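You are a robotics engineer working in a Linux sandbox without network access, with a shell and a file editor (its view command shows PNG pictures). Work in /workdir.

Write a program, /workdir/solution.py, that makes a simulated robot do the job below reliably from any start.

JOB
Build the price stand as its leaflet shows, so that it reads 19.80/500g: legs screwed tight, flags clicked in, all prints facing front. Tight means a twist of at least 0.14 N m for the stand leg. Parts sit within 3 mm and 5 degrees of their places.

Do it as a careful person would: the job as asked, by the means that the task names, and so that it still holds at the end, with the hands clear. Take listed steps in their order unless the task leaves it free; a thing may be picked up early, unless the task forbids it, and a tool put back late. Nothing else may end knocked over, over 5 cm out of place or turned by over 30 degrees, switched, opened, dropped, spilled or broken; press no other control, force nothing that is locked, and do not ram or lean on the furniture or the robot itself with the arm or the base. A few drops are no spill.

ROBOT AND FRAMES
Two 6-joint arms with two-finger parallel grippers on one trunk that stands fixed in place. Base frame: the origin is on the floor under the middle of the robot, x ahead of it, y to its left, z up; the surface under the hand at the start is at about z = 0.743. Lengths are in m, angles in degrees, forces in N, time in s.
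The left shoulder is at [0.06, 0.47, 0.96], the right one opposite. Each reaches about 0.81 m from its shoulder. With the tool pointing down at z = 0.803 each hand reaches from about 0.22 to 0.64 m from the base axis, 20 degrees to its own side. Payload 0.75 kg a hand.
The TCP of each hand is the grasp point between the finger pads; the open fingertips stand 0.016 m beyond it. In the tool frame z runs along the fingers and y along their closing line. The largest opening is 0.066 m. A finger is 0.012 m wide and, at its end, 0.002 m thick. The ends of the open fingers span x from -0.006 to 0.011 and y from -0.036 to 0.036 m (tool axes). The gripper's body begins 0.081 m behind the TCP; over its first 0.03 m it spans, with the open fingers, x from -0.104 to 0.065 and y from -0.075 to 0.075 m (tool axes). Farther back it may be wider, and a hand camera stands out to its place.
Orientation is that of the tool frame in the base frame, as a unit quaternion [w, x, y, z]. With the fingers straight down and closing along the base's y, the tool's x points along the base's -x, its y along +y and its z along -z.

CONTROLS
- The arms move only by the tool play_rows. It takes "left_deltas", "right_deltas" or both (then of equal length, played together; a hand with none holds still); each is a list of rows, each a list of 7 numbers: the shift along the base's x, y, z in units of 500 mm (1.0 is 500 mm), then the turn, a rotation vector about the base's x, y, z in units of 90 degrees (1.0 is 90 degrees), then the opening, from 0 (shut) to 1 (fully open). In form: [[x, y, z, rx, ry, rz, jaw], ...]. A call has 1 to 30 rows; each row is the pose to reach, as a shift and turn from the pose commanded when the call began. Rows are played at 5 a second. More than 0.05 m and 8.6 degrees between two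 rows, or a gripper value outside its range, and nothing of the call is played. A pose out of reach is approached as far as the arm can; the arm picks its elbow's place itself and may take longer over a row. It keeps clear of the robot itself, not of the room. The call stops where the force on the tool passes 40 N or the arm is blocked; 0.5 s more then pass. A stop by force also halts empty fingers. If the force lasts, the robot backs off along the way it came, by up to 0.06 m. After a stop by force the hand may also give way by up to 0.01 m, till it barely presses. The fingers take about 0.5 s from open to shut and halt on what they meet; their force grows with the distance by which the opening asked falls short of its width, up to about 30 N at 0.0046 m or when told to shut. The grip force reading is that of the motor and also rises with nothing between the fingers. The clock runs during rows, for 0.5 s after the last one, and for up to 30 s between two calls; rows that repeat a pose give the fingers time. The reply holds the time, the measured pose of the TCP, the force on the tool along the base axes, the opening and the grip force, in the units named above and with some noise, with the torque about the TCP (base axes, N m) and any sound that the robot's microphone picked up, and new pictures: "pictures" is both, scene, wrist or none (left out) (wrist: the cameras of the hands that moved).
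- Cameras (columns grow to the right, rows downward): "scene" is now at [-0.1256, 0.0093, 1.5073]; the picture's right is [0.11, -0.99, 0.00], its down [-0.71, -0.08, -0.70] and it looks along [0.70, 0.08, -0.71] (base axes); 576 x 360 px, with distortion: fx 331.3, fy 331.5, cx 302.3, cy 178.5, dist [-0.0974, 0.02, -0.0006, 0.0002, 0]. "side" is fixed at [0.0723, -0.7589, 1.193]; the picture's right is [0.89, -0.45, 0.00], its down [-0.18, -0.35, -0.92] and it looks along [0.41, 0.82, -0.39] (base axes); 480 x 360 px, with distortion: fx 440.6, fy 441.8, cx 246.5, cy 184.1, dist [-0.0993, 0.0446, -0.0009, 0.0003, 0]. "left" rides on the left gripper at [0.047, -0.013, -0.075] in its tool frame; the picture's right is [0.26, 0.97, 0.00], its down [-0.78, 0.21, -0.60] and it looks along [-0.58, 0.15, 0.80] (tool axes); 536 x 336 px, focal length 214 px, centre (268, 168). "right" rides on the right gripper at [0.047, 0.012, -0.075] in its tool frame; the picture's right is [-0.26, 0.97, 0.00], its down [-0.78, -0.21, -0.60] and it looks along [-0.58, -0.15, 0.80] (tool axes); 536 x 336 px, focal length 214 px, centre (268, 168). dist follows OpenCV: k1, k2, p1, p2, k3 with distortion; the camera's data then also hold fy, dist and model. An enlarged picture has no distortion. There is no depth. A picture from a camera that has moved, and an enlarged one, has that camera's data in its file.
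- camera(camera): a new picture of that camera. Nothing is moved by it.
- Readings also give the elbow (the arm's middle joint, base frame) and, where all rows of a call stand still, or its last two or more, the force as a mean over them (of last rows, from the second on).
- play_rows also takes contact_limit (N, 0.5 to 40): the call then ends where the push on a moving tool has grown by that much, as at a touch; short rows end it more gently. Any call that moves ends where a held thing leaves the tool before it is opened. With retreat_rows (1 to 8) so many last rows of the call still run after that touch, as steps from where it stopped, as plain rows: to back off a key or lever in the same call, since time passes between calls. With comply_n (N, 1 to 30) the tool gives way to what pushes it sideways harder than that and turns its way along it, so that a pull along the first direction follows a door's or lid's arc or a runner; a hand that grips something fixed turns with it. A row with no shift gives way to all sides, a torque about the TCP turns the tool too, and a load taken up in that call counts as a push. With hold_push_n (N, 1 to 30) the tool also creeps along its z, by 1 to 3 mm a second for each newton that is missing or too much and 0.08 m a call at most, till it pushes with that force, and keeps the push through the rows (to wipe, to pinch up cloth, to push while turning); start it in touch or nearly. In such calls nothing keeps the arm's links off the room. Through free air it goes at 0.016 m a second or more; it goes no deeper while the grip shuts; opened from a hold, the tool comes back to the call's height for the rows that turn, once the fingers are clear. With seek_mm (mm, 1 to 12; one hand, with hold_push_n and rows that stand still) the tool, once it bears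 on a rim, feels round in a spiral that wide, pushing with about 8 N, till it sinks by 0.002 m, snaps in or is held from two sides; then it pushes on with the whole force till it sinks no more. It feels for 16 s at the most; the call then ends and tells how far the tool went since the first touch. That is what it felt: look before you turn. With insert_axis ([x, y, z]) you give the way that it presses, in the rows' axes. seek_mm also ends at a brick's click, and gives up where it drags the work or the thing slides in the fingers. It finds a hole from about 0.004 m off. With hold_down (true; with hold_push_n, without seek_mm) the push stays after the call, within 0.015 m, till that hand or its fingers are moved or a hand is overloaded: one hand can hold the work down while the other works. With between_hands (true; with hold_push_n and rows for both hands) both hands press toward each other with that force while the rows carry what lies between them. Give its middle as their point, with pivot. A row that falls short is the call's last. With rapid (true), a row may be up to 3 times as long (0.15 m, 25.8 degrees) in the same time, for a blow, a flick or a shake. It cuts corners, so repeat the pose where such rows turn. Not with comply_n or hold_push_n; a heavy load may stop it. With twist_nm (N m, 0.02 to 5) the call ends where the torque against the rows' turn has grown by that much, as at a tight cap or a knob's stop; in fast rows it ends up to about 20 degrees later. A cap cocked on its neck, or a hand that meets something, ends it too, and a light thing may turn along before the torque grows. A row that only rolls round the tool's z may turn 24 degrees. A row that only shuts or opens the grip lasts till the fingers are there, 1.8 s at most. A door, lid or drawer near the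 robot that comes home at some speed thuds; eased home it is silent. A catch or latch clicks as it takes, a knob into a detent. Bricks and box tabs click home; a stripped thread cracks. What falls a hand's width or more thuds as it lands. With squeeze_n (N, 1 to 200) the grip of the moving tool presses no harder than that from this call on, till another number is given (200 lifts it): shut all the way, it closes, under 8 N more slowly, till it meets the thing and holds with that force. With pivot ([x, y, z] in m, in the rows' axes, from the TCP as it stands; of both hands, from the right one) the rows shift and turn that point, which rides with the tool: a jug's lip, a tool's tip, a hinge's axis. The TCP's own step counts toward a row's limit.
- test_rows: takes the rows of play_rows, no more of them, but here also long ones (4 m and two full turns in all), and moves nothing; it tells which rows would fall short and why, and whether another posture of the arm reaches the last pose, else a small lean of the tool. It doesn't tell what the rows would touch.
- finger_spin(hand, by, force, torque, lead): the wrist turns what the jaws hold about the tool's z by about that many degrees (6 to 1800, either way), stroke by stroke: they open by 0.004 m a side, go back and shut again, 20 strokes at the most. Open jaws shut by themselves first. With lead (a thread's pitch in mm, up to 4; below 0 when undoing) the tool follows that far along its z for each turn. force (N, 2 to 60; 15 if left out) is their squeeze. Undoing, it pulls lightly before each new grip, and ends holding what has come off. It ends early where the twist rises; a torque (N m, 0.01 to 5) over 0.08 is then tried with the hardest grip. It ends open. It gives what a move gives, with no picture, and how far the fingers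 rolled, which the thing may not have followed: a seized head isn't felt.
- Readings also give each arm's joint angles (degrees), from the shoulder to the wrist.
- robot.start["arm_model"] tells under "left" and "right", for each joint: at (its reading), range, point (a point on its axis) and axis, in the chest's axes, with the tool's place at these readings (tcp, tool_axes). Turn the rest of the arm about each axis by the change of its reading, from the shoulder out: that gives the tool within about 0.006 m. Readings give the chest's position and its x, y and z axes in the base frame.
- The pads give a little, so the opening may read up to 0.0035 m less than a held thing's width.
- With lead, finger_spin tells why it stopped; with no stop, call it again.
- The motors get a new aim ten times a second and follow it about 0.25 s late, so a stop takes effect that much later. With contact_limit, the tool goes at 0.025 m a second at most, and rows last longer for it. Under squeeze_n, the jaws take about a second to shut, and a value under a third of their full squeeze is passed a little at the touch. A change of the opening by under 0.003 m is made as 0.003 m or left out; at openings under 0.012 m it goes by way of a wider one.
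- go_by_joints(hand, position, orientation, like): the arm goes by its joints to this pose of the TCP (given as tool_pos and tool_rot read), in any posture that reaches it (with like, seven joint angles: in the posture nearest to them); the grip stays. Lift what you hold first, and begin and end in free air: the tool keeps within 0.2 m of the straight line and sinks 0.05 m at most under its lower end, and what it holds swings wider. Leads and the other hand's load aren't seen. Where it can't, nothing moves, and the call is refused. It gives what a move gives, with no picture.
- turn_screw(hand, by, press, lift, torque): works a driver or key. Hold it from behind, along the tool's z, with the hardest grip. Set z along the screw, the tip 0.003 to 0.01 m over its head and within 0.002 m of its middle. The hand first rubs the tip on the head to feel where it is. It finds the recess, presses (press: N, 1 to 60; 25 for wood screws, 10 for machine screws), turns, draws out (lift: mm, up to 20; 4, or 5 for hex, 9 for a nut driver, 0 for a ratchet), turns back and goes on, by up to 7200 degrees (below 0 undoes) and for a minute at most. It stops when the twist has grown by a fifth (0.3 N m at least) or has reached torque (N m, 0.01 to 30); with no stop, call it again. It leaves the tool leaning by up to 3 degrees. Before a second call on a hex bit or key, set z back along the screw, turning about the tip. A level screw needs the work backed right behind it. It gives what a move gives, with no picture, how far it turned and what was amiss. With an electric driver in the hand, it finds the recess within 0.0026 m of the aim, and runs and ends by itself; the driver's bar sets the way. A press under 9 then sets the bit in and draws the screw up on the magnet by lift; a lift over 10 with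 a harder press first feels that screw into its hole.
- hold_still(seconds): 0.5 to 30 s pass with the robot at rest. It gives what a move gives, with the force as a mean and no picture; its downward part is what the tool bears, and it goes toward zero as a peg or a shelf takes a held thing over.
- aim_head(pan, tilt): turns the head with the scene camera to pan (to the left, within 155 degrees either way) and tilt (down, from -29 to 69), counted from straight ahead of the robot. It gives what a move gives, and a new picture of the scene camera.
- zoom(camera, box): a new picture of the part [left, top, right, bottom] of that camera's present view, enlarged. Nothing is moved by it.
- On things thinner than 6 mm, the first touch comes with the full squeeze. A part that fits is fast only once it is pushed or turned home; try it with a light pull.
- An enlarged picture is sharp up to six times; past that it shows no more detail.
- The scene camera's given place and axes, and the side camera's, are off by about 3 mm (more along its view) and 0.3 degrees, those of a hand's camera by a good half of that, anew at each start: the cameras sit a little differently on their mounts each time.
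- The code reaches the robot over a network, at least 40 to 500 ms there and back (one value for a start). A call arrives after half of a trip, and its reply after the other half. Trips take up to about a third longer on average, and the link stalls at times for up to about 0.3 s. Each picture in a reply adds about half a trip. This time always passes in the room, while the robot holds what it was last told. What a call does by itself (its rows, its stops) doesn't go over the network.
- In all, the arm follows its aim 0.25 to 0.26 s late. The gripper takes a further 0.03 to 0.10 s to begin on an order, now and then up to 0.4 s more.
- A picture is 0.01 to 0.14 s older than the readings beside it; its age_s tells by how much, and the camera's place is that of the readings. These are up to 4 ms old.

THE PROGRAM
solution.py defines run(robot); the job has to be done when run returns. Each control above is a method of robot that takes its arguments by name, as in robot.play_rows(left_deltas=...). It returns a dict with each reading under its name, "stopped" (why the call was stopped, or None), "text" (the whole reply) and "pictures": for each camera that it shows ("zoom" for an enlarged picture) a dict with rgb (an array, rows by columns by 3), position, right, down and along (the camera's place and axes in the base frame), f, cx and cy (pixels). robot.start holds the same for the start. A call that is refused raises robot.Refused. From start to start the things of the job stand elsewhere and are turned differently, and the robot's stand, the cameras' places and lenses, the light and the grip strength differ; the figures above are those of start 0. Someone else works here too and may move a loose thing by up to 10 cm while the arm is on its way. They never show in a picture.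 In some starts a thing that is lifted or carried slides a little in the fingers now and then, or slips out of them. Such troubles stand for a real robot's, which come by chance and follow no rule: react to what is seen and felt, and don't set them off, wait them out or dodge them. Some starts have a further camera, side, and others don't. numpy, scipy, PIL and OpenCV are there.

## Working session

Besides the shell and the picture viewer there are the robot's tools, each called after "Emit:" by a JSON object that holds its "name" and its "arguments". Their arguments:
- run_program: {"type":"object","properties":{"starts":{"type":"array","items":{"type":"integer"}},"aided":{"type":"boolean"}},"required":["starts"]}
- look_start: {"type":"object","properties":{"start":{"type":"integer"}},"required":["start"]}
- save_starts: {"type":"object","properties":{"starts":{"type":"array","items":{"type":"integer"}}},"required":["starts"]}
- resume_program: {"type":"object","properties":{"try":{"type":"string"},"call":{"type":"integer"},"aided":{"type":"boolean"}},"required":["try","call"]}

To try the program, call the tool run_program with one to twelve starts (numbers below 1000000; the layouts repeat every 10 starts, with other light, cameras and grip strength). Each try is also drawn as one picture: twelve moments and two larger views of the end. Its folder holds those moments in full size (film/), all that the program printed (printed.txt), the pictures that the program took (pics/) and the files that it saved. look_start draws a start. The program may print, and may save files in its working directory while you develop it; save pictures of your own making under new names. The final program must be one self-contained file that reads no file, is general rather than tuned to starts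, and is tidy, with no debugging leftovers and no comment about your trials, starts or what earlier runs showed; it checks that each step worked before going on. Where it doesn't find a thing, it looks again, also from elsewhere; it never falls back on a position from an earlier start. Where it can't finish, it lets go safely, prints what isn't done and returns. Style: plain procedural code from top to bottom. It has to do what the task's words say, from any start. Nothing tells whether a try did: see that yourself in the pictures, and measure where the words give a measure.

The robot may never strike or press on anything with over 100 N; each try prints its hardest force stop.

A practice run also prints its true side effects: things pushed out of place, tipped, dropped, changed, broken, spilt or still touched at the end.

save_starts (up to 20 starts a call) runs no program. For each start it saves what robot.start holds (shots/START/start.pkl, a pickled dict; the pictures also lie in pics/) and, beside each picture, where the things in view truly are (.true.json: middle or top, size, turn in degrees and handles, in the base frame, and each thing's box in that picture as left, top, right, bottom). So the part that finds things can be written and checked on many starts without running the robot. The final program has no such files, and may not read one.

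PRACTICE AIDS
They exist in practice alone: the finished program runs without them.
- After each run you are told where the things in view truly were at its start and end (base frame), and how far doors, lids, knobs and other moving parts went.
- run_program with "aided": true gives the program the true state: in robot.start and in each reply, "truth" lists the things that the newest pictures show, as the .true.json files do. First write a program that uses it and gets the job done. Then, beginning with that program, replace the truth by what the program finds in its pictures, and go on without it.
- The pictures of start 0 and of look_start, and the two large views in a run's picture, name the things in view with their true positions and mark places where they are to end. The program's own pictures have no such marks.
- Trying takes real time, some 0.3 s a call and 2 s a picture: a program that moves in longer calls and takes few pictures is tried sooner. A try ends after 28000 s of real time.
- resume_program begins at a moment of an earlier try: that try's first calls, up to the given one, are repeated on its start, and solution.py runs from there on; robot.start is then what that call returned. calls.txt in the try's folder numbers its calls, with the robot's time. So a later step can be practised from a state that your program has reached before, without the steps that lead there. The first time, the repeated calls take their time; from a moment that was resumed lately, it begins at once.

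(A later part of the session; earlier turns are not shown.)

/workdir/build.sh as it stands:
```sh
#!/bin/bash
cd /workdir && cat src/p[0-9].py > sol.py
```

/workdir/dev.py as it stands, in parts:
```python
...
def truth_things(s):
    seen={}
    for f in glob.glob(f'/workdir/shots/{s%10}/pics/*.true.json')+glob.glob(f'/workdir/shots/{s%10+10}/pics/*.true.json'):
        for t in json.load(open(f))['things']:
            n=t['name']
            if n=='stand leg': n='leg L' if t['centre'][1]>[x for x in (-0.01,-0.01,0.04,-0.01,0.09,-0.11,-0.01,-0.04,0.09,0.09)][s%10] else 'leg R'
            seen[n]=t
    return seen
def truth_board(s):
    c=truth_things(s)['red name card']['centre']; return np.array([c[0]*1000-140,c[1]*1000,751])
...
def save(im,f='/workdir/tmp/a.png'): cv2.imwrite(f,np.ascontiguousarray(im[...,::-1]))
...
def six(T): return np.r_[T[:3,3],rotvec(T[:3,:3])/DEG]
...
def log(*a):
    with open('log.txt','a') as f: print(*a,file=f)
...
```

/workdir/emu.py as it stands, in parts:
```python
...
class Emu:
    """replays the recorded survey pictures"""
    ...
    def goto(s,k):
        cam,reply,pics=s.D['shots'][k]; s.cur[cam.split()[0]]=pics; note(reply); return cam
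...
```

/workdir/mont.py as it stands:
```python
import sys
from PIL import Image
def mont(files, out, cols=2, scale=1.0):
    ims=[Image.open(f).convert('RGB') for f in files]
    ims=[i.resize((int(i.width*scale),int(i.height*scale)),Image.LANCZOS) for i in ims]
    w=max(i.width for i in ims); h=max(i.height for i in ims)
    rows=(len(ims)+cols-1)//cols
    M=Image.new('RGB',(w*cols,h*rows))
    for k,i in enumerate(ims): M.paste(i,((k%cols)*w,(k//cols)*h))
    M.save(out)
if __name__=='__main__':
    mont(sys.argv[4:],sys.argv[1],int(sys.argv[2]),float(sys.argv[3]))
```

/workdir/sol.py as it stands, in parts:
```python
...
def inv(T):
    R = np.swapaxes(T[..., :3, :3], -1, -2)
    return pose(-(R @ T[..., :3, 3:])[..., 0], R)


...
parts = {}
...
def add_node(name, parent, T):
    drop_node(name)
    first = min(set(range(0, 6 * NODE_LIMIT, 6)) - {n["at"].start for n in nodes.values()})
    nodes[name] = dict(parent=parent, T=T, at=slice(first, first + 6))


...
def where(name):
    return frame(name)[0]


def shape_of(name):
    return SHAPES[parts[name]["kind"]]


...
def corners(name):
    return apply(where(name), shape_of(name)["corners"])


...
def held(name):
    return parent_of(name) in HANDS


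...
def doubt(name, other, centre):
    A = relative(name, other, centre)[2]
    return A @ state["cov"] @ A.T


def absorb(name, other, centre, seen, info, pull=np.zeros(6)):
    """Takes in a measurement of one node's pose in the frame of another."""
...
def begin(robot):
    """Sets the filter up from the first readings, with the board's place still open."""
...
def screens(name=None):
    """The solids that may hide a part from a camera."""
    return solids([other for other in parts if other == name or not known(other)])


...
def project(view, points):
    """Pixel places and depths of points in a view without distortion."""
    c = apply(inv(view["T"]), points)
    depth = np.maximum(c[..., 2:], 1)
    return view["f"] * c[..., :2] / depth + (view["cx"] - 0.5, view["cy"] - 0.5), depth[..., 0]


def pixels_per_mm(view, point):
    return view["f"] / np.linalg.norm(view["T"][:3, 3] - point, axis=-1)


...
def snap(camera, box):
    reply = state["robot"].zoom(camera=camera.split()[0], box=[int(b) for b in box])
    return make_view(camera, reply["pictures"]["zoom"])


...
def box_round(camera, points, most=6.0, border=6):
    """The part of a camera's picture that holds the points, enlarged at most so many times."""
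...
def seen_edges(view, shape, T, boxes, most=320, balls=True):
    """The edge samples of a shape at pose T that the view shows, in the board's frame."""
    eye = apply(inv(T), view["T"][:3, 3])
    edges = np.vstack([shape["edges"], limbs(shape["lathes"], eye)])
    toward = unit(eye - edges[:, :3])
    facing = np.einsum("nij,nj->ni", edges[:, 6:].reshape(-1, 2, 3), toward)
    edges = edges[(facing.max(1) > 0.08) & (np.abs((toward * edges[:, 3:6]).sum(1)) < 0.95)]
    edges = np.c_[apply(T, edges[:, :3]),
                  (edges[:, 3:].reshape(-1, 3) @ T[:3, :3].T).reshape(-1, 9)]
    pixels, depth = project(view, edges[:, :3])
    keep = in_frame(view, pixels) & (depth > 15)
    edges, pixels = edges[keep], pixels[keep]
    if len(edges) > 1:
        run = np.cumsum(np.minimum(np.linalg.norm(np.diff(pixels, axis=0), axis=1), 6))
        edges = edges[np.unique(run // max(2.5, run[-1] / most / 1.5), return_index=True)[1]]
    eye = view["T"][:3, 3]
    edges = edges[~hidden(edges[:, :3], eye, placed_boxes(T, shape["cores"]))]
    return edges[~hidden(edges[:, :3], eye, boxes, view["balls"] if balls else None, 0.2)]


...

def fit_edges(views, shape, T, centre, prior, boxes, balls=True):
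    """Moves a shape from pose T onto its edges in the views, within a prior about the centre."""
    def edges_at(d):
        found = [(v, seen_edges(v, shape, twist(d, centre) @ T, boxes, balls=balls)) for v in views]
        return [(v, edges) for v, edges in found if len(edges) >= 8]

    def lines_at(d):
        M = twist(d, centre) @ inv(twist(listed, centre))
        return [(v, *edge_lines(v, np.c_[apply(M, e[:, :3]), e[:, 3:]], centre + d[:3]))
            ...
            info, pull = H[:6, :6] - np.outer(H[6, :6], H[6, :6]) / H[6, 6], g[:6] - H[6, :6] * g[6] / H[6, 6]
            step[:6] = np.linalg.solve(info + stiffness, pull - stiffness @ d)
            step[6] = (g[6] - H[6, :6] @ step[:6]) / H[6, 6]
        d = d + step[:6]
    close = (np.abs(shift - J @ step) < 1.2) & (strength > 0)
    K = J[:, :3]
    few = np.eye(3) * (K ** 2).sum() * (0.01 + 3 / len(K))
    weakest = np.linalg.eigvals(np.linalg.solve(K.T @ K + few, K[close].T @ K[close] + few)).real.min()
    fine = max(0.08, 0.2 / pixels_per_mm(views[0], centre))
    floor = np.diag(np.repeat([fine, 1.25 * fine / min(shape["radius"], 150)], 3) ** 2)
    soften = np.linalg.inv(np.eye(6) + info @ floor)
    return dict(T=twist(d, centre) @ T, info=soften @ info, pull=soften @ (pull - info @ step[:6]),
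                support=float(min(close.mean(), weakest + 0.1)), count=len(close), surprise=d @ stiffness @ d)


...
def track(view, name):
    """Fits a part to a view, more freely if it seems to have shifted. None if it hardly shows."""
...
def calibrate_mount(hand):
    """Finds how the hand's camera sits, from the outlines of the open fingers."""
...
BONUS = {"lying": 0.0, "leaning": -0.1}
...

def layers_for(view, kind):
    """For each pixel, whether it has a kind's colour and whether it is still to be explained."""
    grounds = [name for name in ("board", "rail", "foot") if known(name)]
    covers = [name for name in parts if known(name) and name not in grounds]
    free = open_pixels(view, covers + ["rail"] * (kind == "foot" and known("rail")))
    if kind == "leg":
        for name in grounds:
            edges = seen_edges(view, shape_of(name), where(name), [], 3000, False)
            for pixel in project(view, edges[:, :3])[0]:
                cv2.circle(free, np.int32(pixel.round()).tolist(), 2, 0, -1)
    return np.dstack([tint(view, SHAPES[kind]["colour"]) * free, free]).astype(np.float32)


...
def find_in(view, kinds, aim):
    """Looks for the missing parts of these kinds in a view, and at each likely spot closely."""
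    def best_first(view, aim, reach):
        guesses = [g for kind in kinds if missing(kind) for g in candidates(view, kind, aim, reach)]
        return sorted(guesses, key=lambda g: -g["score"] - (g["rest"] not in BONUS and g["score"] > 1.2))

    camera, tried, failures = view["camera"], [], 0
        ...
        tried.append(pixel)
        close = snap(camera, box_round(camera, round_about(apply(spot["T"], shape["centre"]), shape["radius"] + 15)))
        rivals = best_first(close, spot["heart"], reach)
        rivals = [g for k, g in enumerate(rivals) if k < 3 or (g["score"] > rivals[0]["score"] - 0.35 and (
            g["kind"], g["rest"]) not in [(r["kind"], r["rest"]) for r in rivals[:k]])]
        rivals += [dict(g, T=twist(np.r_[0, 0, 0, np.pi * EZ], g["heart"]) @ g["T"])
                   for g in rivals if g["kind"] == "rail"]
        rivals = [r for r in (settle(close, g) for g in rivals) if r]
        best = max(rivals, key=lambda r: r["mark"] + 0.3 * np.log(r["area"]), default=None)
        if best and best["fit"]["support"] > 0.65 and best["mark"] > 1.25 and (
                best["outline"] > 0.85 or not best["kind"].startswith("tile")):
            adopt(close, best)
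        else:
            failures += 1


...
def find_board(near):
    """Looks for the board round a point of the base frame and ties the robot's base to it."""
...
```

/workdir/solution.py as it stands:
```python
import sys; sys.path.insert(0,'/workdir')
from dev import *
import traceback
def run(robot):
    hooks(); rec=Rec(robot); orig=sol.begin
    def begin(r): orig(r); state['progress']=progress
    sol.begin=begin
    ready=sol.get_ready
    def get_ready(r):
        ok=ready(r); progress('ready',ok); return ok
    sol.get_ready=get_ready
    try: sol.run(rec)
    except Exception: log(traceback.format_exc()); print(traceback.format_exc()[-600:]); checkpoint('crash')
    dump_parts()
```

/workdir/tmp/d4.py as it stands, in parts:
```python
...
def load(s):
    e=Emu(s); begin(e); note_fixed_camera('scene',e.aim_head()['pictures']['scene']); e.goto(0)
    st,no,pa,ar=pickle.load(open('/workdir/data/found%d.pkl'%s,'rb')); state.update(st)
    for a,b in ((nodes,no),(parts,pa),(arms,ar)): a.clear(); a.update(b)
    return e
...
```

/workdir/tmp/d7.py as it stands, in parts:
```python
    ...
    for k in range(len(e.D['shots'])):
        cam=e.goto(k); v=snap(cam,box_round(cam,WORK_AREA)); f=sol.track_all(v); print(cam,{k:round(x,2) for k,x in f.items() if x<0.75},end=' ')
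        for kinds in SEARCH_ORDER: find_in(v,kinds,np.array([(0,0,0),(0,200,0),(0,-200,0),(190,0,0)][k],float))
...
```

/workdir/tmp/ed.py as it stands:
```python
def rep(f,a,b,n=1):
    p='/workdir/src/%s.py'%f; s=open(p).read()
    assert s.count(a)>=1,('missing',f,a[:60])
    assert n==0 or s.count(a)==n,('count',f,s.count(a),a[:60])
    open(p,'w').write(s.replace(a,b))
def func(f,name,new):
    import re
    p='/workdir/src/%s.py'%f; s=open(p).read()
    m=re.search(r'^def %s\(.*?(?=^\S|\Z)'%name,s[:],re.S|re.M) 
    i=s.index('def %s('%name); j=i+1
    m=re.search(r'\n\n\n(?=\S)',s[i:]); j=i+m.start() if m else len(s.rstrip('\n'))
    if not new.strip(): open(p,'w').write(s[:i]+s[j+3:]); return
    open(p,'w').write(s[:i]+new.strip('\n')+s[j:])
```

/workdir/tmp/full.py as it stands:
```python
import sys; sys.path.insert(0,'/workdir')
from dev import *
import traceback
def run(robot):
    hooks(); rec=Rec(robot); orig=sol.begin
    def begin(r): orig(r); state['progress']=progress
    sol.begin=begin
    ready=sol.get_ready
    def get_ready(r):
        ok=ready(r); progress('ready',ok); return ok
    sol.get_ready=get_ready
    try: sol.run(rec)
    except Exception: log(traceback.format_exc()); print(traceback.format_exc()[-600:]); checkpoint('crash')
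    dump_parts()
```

View /workdir/tmp/a.png

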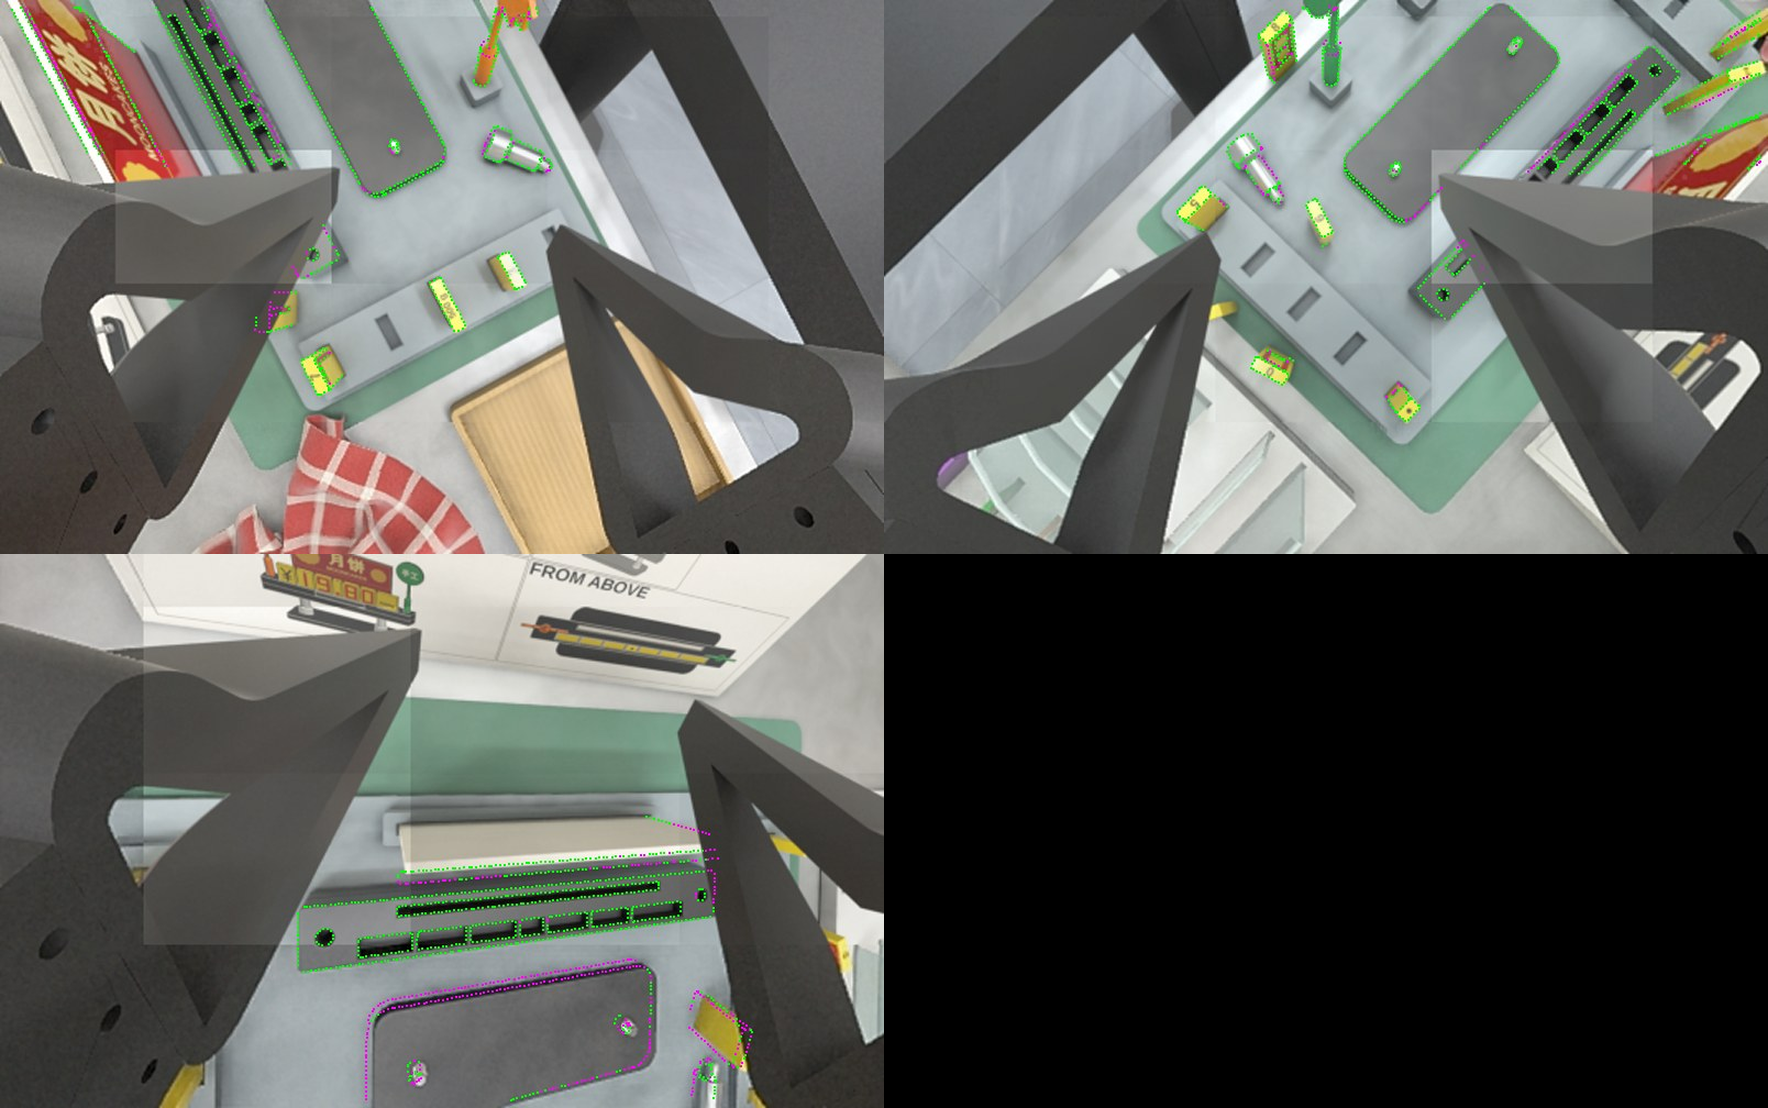

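```bash
cd /workdir/tmp && cat > x2.py <<'E'
from ed import *
rep('p2','''def fit_edges(views, shape, T, centre, prior, boxes, balls=True):''','''def fit_edges(views, shape, T, centre, prior, boxes, balls=True, finest=0.08):''')
rep('p2','''fine = max(0.08, 0.2 / pixels_per_mm(views[0], centre))''','''fine = max(finest, 0.2 / pixels_per_mm(views[0], centre))''')
func('p2','track_all','''
def align_camera(view, names):
    """Sets a camera roughly right by all these parts together, since one alone may mislead."""
    camera = view["camera"]
    edges = np.vstack([seen_edges(view, shape_of(name), where(name), screens(name)) for name in names])
    if len(edges):
        scene, centre = dict(edges=edges, lathes=(), cores=np.zeros((0, 6)), radius=150), edges[:, :3].mean(0)
        fit = fit_edges([view], scene, np.eye(4), centre, doubt("board", camera, centre), [], False, 0.5)
        if fit and fit["support"] > 0.55 and fit["surprise"] < 30:
            absorb("board", camera, centre, inv(view["T"]) @ fit["T"], fit["info"], fit["pull"])


def track_all(view, last=None):
    """Fits the board and the parts that a view shows, from the largest to the one of interest.
    Loose parts that stand by are landmarks for the hands' cameras only."""
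    names, on_hand = [], view["camera"] != "scene"
    for name in sorted(filter(known, parts), key=lambda n: (n == last, -shape_of(n)["radius"])):
        pixels, depth = project(view, corners(name))
        size = view["rgb"].shape[1::-1]
        shows = depth.max() > 20 and (pixels.max(0) > 0).all() and (pixels.min(0) < size).all()
        if name == "board" or shows and (on_hand or name in (last, "foot") or parts[name]["seated"]):
            names.append(name)
    if on_hand:
        align_camera(view, [name for name in names if not held(name)])
    fits = {name: track(view, name) for name in names}
    return {name: fit["support"] for name, fit in fits.items() if fit}
''')
E
python3 x2.py; cd ..; ./build.sh; (./py tmp/d7.py 30 31 32 33 34 > tmp/o1.txt 2>&1 &  ./py tmp/d7.py 35 36 37 38 39 > tmp/o2.txt 2>&1; wait); cat tmp/o1.txt tmp/o2.txt | grep -v ^scene | sed 's/missing \[\] weak \[\]//' | cut -c1-200
```

```text
left camera {'card': 0.71, 'star': 0.69, 'leg 1': 0.73} missing ['tile30'] weak []
right camera {'round': 0.75} missing ['tile30'] weak []
left camera {} 
30 yuan:0/1/25 one:0/0/3 nine:0/1/8 point:0/0/16 eight:0/0/1 zero:1/1/5 weight:0/0/6 three:0/0/11 five:0/0/12 seven:0/0/23 37s
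left camera {'card': 0.64, 'star': 0.74} 
right camera {'leg 1': 0.75} 
left camera {'round': 0.5, 'leg 1': 0.65} 
31 yuan:0/0/15 one:0/0/30 nine:1/2/9 point:0/0/15 eight:1/1/10 zero:0/0/15 weight:0/0/5 three:0/0/12 five:0/0/12 seven:0/0/23 38s
left camera {'card': 0.74, 'tile30 5': 0.43} 
right camera {'round': 0.7, 'leg 0': 0.71, 'tile30 0': 0.74} 
left camera {'board': 0.57, 'leg 0': 0.72, 'tile30 3': 0.56} 
32 yuan:0/1/3 one:1/1/12 nine:0/0/0 point:0/0/16 eight:0/0/5 zero:0/0/15 weight:0/0/6 three:0/0/12 five:0/0/11 seven:0/0/21 37s
left camera {'card': 0.69, 'star': 0.73} 
right camera {'round': 0.66, 'tile30 7': 0.74} 
left camera {'round': 0.65} 
33 yuan:0/7/31 one:4/0/15 nine:0/0/11 point:0/0/15 eight:0/0/17 zero:0/0/19 weight:0/0/7 three:0/0/12 five:0/0/12 seven:0/0/23 38s
left camera {'card': 0.64, 'star': 0.72} 
right camera {'foot': 0.71} 
left camera {'board': 0.7} 
34 yuan:0/0/14 one:0/0/16 nine:0/9/11 point:0/0/14 eight:1/1/10 zero:0/0/6 weight:0/0/6 three:0/0/12 five:0/0/11 seven:0/0/25 38s
left camera {} 
right camera {'round': 0.71} 
right camera {} 
35 yuan:0/0/2 one:0/1/3 nine:6/174/0 point:0/0/17 eight:0/0/10 zero:1/0/4 weight:0/0/6 three:0/0/11 five:0/0/11 seven:7/1/24 37s
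left camera {'star': 0.61, 'leg 1': 0.74} 
right camera {'card': 0.64, 'round': 0.68, 'tile30 7': 0.72} 
left camera {'round': 0.67} 
36 yuan:0/1/15 one:1/1/4 nine:0/0/3 point:0/0/15 eight:0/0/4 zero:0/179/0 weight:0/0/7 three:0/0/12 five:0/0/12 seven:0/0/25 37s
left camera {'board': 0.74, 'card': 0.56, 'star': 0.69, 'leg 0': 0.58} 
right camera {'card': 0.71} 
left camera {} 
37 yuan:0/0/5 one:1/0/13 nine:0/0/1 point:0/0/15 eight:0/1/4 zero:3/0/3 weight:0/0/6 three:0/0/12 five:0/0/11 seven:0/0/24 39s
left camera {'leg 0': 0.72} 
right camera {} 
left camera {} 
38 yuan:0/1/5 one:0/0/3 nine:1/3/2 point:0/0/15 eight:0/0/6 zero:0/17/22 weight:0/0/7 three:0/0/12 five:0/0/12 seven:0/0/24 40s
left camera {'card': 0.7, 'leg 0': 0.75} 
right camera {'card': 0.7} 
left camera {'board': 0.72} 
39 yuan:0/0/15 one:0/0/5 nine:0/0/3 point:0/0/15 eight:0/0/1 zero:0/0/16 weight:0/0/7 three:0/0/13 five:0/0/6 seven:0/0/25 36s
```

```bash
cd /workdir && rm -f tmp/w/ov/*; ./py tmp/d7.py 37 | tail -1; cp $(ls tmp/w/ov/*.jpg | sed -n 2p) tmp/b1.jpg;  cp $(ls tmp/w/ov/*.jpg | sed -n 3p) tmp/b2.jpg; python3 mont.py tmp/a.png 2 1.2 tmp/b1.jpg tmp/b2.jpg; cat > tmp/t.py <<'E'
from dev import *
print(truth_things(35).get('number seven tile'), truth_board(35))
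st,no,pa,ar=pickle.load(open('/workdir/data/found35.pkl','rb'))
for n in pa:
    if n.startswith('tile'): print(n,pa[n]['seated'],six(no[n]['T']))
E
./py tmp/t.py
```

```text
37 yuan:0/0/5 one:1/0/13 nine:0/0/1 point:0/0/15 eight:0/1/4 zero:3/0/3 weight:0/0/6 three:0/0/12 five:0/0/11 seven:0/0/24 41s
None [ 455. -110.  751.]
tile30 0 True [-57.94 225.05  29.01   0.13   0.01   0.28]
tile30 1 False [117.44 220.41  34.86  -0.28  -1.16   0.36]
tile44 True [  0.19 224.99  29.03   0.05   0.11   0.21]
tile16 True [ 116.11 -225.04   29.07   -0.01    0.06   -0.1 ]
tile30 2 True [-116.04 -225.11   28.99    0.07   -0.05    0.4 ]
tile30 3 False [ -23.28 -146.49   27.43    0.21   -0.67 -150.2 ]
tile30 4 False [  49.39 -277.42   20.25   -0.85   -0.37   67.87]
tile30 5 False [123.78 130.97  28.16  -2.27   0.11 160.9 ]
tile30 6 False [ -51.43 -311.64    4.37  -75.15  -90.99  -42.9 ]
tile30 7 False [-20.97 163.09  28.25  -0.01  -0.14  17.38]
```

View /workdir/tmp/a.png

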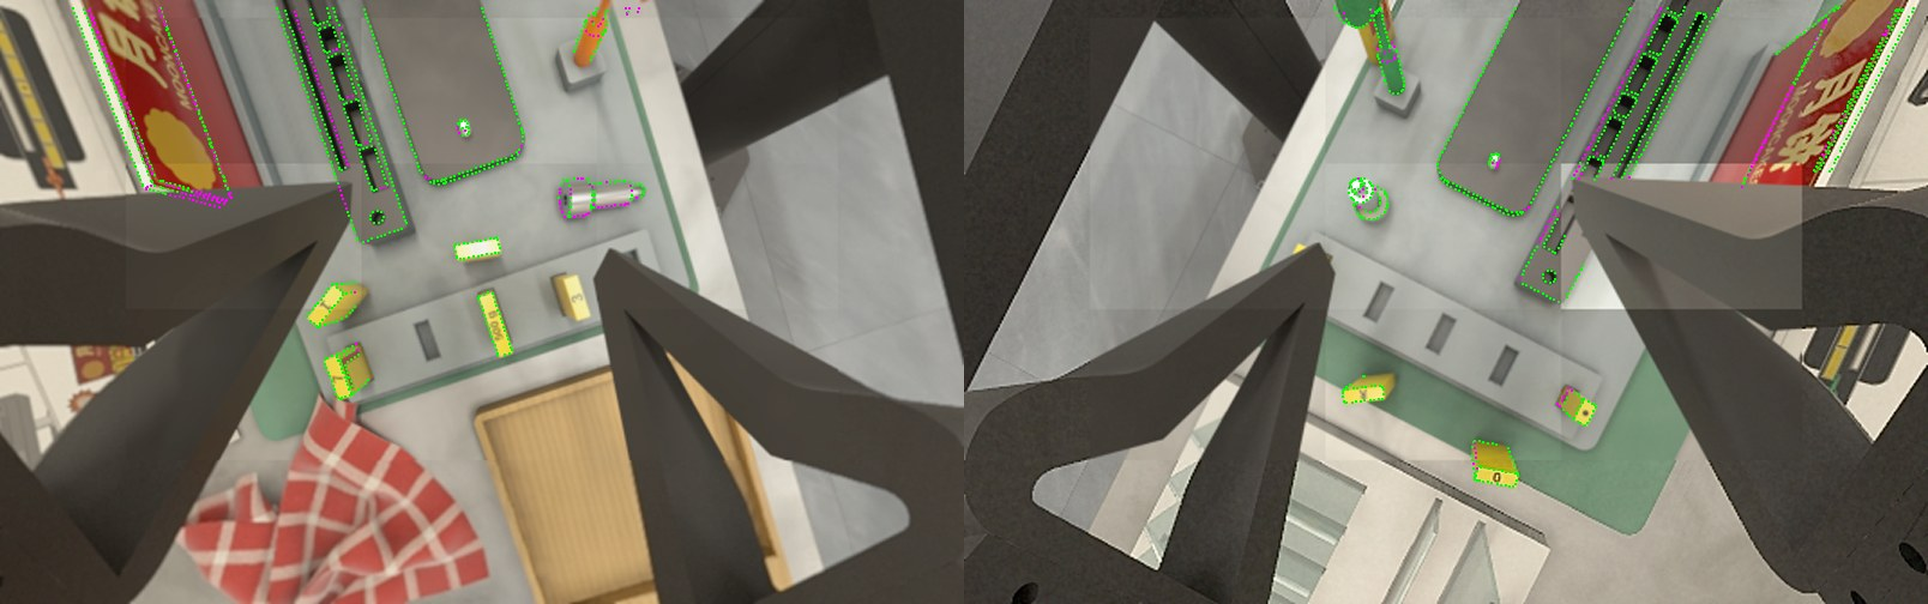

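```bash
cd /workdir && cat > tmp/t.py <<'E'
from emu import *
s=35; e=Emu(s); begin(e); state['lens']['scene']=e.start['pictures']['scene']; state['search']=False
add_node('base','board',np.eye(4))
for h in HANDS: calibrate_mount(h)
e.goto(0); find_board(np.array([450.,0,750]))
_s=sol.settle; ims=[]
def settle(v,g):
    r=_s(v,g)
    if g['kind'].startswith('tile') and g['heart'][1]>190 and g['heart'][0]>80:
        print(g['kind'],g['rest'],six(g['T']),'%.2f'%g['score'],r and '%.2f %.2f %.2f %.2f'%(r['fit']['support'],r['outline'],r['mark'],0.3*np.log(r['area']))); ims.append(v['rgb'])
    return r
sol.settle=settle
cam=e.goto(0); v=snap(cam,box_round(cam,WORK_AREA)); track_all(v)
for kinds in SEARCH_ORDER: find_in(v,kinds,np.zeros(3))
save(ims[0])
E
./py tmp/t.py
```

```text
tile30 board [116. 225.  29.   0.   0.   0.] 1.63 0.74 1.27 1.57 2.45
tile30 lying [113.  224.   39.8   0.    0.    0. ] 1.33 0.77 1.34 1.45 2.45
tile30 leaning [ 104.    224.     39.29   35.78    4.71 -161.37] 1.32 0.96 1.64 1.68 2.41
```

View /workdir/tmp/a.png

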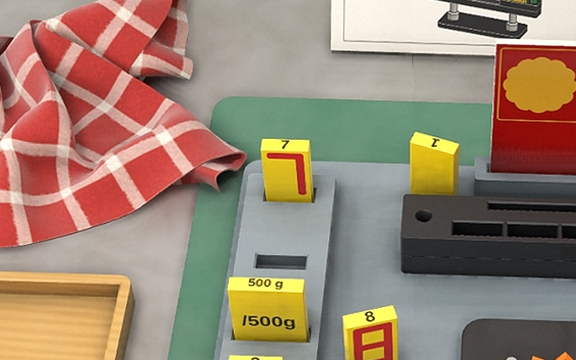

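```bash
cd /workdir/tmp && cat > x3.py <<'E'
from ed import *
rep('p5','''        return sorted(guesses, key=lambda g: -g["score"] - (g["rest"] not in BONUS and g["score"] > 1.2))
''','''        return sorted(guesses, key=lambda g: -g["score"] - plainly_seated(g))
''')
rep('p5','''def layers_for(''','''def plainly_seated(guess):
    return guess["rest"] not in BONUS and guess["score"] > 1.25


def layers_for(''')
rep('p5','''        best = max(rivals, key=lambda r: r["mark"] + 0.3 * np.log(r["area"]), default=None)
''','''        best = max(rivals, key=lambda r: r["mark"] + 0.3 * (np.log(r["area"]) + plainly_seated(r)),
                   default=None)
''')
rep('p2','''    edges = edges[(facing.max(1) > 0.08) & (np.abs((toward * edges[:, 3:6]).sum(1)) < 0.95)]
''','''    flat = (edges[:, 6:9] * edges[:, 9:]).sum(1) > 0.99
    edges = edges[(facing.max(1) > 0.08 + 0.2 * flat) & (np.abs((toward * edges[:, 3:6]).sum(1)) < 0.95)]
''')
E
python3 x3.py; cd ..; ./build.sh; (./py tmp/d7.py 30 31 32 33 34 > tmp/o1.txt 2>&1 &  ./py tmp/d7.py 35 36 37 38 39 > tmp/o2.txt 2>&1; wait); cat tmp/o1.txt tmp/o2.txt | grep -v "^scene\|camera" | cut -c1-200;  (./py tmp/logic.py 30 31 32 33 34 > tmp/o1.txt 2>&1 &  ./py tmp/logic.py 35 36 37 38 39 > tmp/o2.txt 2>&1; wait); cat tmp/o1.txt tmp/o2.txt | cut -c1-330
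```

```text
30 yuan:0/1/25 one:0/0/3 nine:0/1/8 point:0/0/16 eight:0/0/1 zero:2/1/5 weight:0/0/6 three:0/0/11 five:0/0/12 seven:0/0/23 36s
31 yuan:0/0/15 one:0/0/30 nine:0/1/10 point:0/0/15 eight:1/1/11 zero:0/0/15 weight:0/0/5 three:0/0/12 five:0/0/12 seven:0/0/23 35s
32 yuan:0/1/3 one:1/1/12 nine:0/0/1 point:0/0/16 eight:0/0/5 zero:0/0/15 weight:0/0/7 three:0/0/12 five:0/0/11 seven:0/0/21 32s
33 yuan:0/7/31 one:3/0/15 nine:0/0/11 point:0/0/15 eight:0/0/17 zero:0/0/19 weight:0/0/7 three:0/0/12 five:0/0/12 seven:0/0/23 33s
34 yuan:0/0/14 one:0/0/16 nine:0/9/10 point:0/0/14 eight:0/1/10 zero:0/1/5 weight:0/0/6 three:0/0/12 five:0/0/11 seven:0/0/25 32s
35 yuan:0/0/2 one:0/1/3 nine:6/174/0 point:0/0/16 eight:0/1/10 zero:0/0/4 weight:0/0/6 three:0/0/12 five:0/0/11 seven:0/0/23 37s
36 yuan:0/1/15 one:3/5/4 nine:0/0/3 point:0/0/15 eight:0/0/4 zero:0/179/0 weight:0/0/7 three:0/0/12 five:0/0/12 seven:0/0/25 34s
37 yuan:0/0/6 one:1/0/13 nine:0/0/1 point:0/0/15 eight:0/1/4 zero:3/0/3 weight:0/0/6 three:0/0/12 five:0/0/11 seven:0/0/24 35s
38 yuan:0/1/5 one:0/0/3 nine:0/0/2 point:0/0/15 eight:0/0/6 zero:0/17/22 weight:0/0/7 three:0/0/12 five:0/0/12 seven:0/0/24 35s
39 yuan:0/0/15 one:0/0/5 nine:0/0/3 point:0/0/15 eight:0/1/1 zero:0/0/16 weight:0/0/7 three:0/0/13 five:0/0/6 seven:0/0/25 32s
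30 l l w0.2 w0.3 leftl r w0.2 w0.3 right r rail r r r yuan r one r nine r point l r eight l r r zero l weigh r card l star r round l r click strai [] 33s
31 l l w0.2 w0.3 leftl r r w0.2 w0.3 right r rail r l yuan l l l l one r nine r point l eight r zero l weigh r card l star r round l r click strai [] 40s
32 l l w0.2 w0.3 leftl r w0.2 w0.3 right l rail r yuan l one r r nine r point l l eight r zero l weigh l card l star r round l r click strai [] 16s
33 l w0.2 w0.3 leftl r w0.2 w0.3 right r rail r r yuan l one r nine r point l l l eight r r r r zero l weigh r card l star r round l r click strai [] 54s
34 l w0.2 w0.3 leftl r r r w0.2 w0.3 right r l rail l yuan l one r r l nine r l point l eight r zero l weigh l card l star r round l r click strai [] 32s
35 r l r w0.2 w0.3 leftl r w0.2 w0.3 right r r rail r yuan l l one r r r nine r point r eight r zero l r weigh r card l star r round l r click strai [] 34s
36 l w0.2 w0.3 leftl r w0.2 w0.3 right r rail r r yuan l one l nine r point l eight r r r zero l weigh r card l star r round l r click strai [] 29s
37 l w0.2 w0.3 leftl r w0.2 w0.3 right r rail r yuan l one r nine r point l l eight r zero l r weigh r card l star r round l r click strai [] 16s
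38 l l w0.2 w0.3 leftl r w0.2 w0.3 right r l l rail r l yuan l one l nine r l point l eight r r r zero l weigh l card l star r round l r click strai [] 32s
39 l w0.2 w0.3 leftl r w0.2 w0.3 right l rail l yuan l one r nine r l point l eight r zero l weigh l card l star r round l r click strai [] 14s
```

```bash
cd /workdir && cp tmp/full.py solution.py
```

```text
(no output)
```

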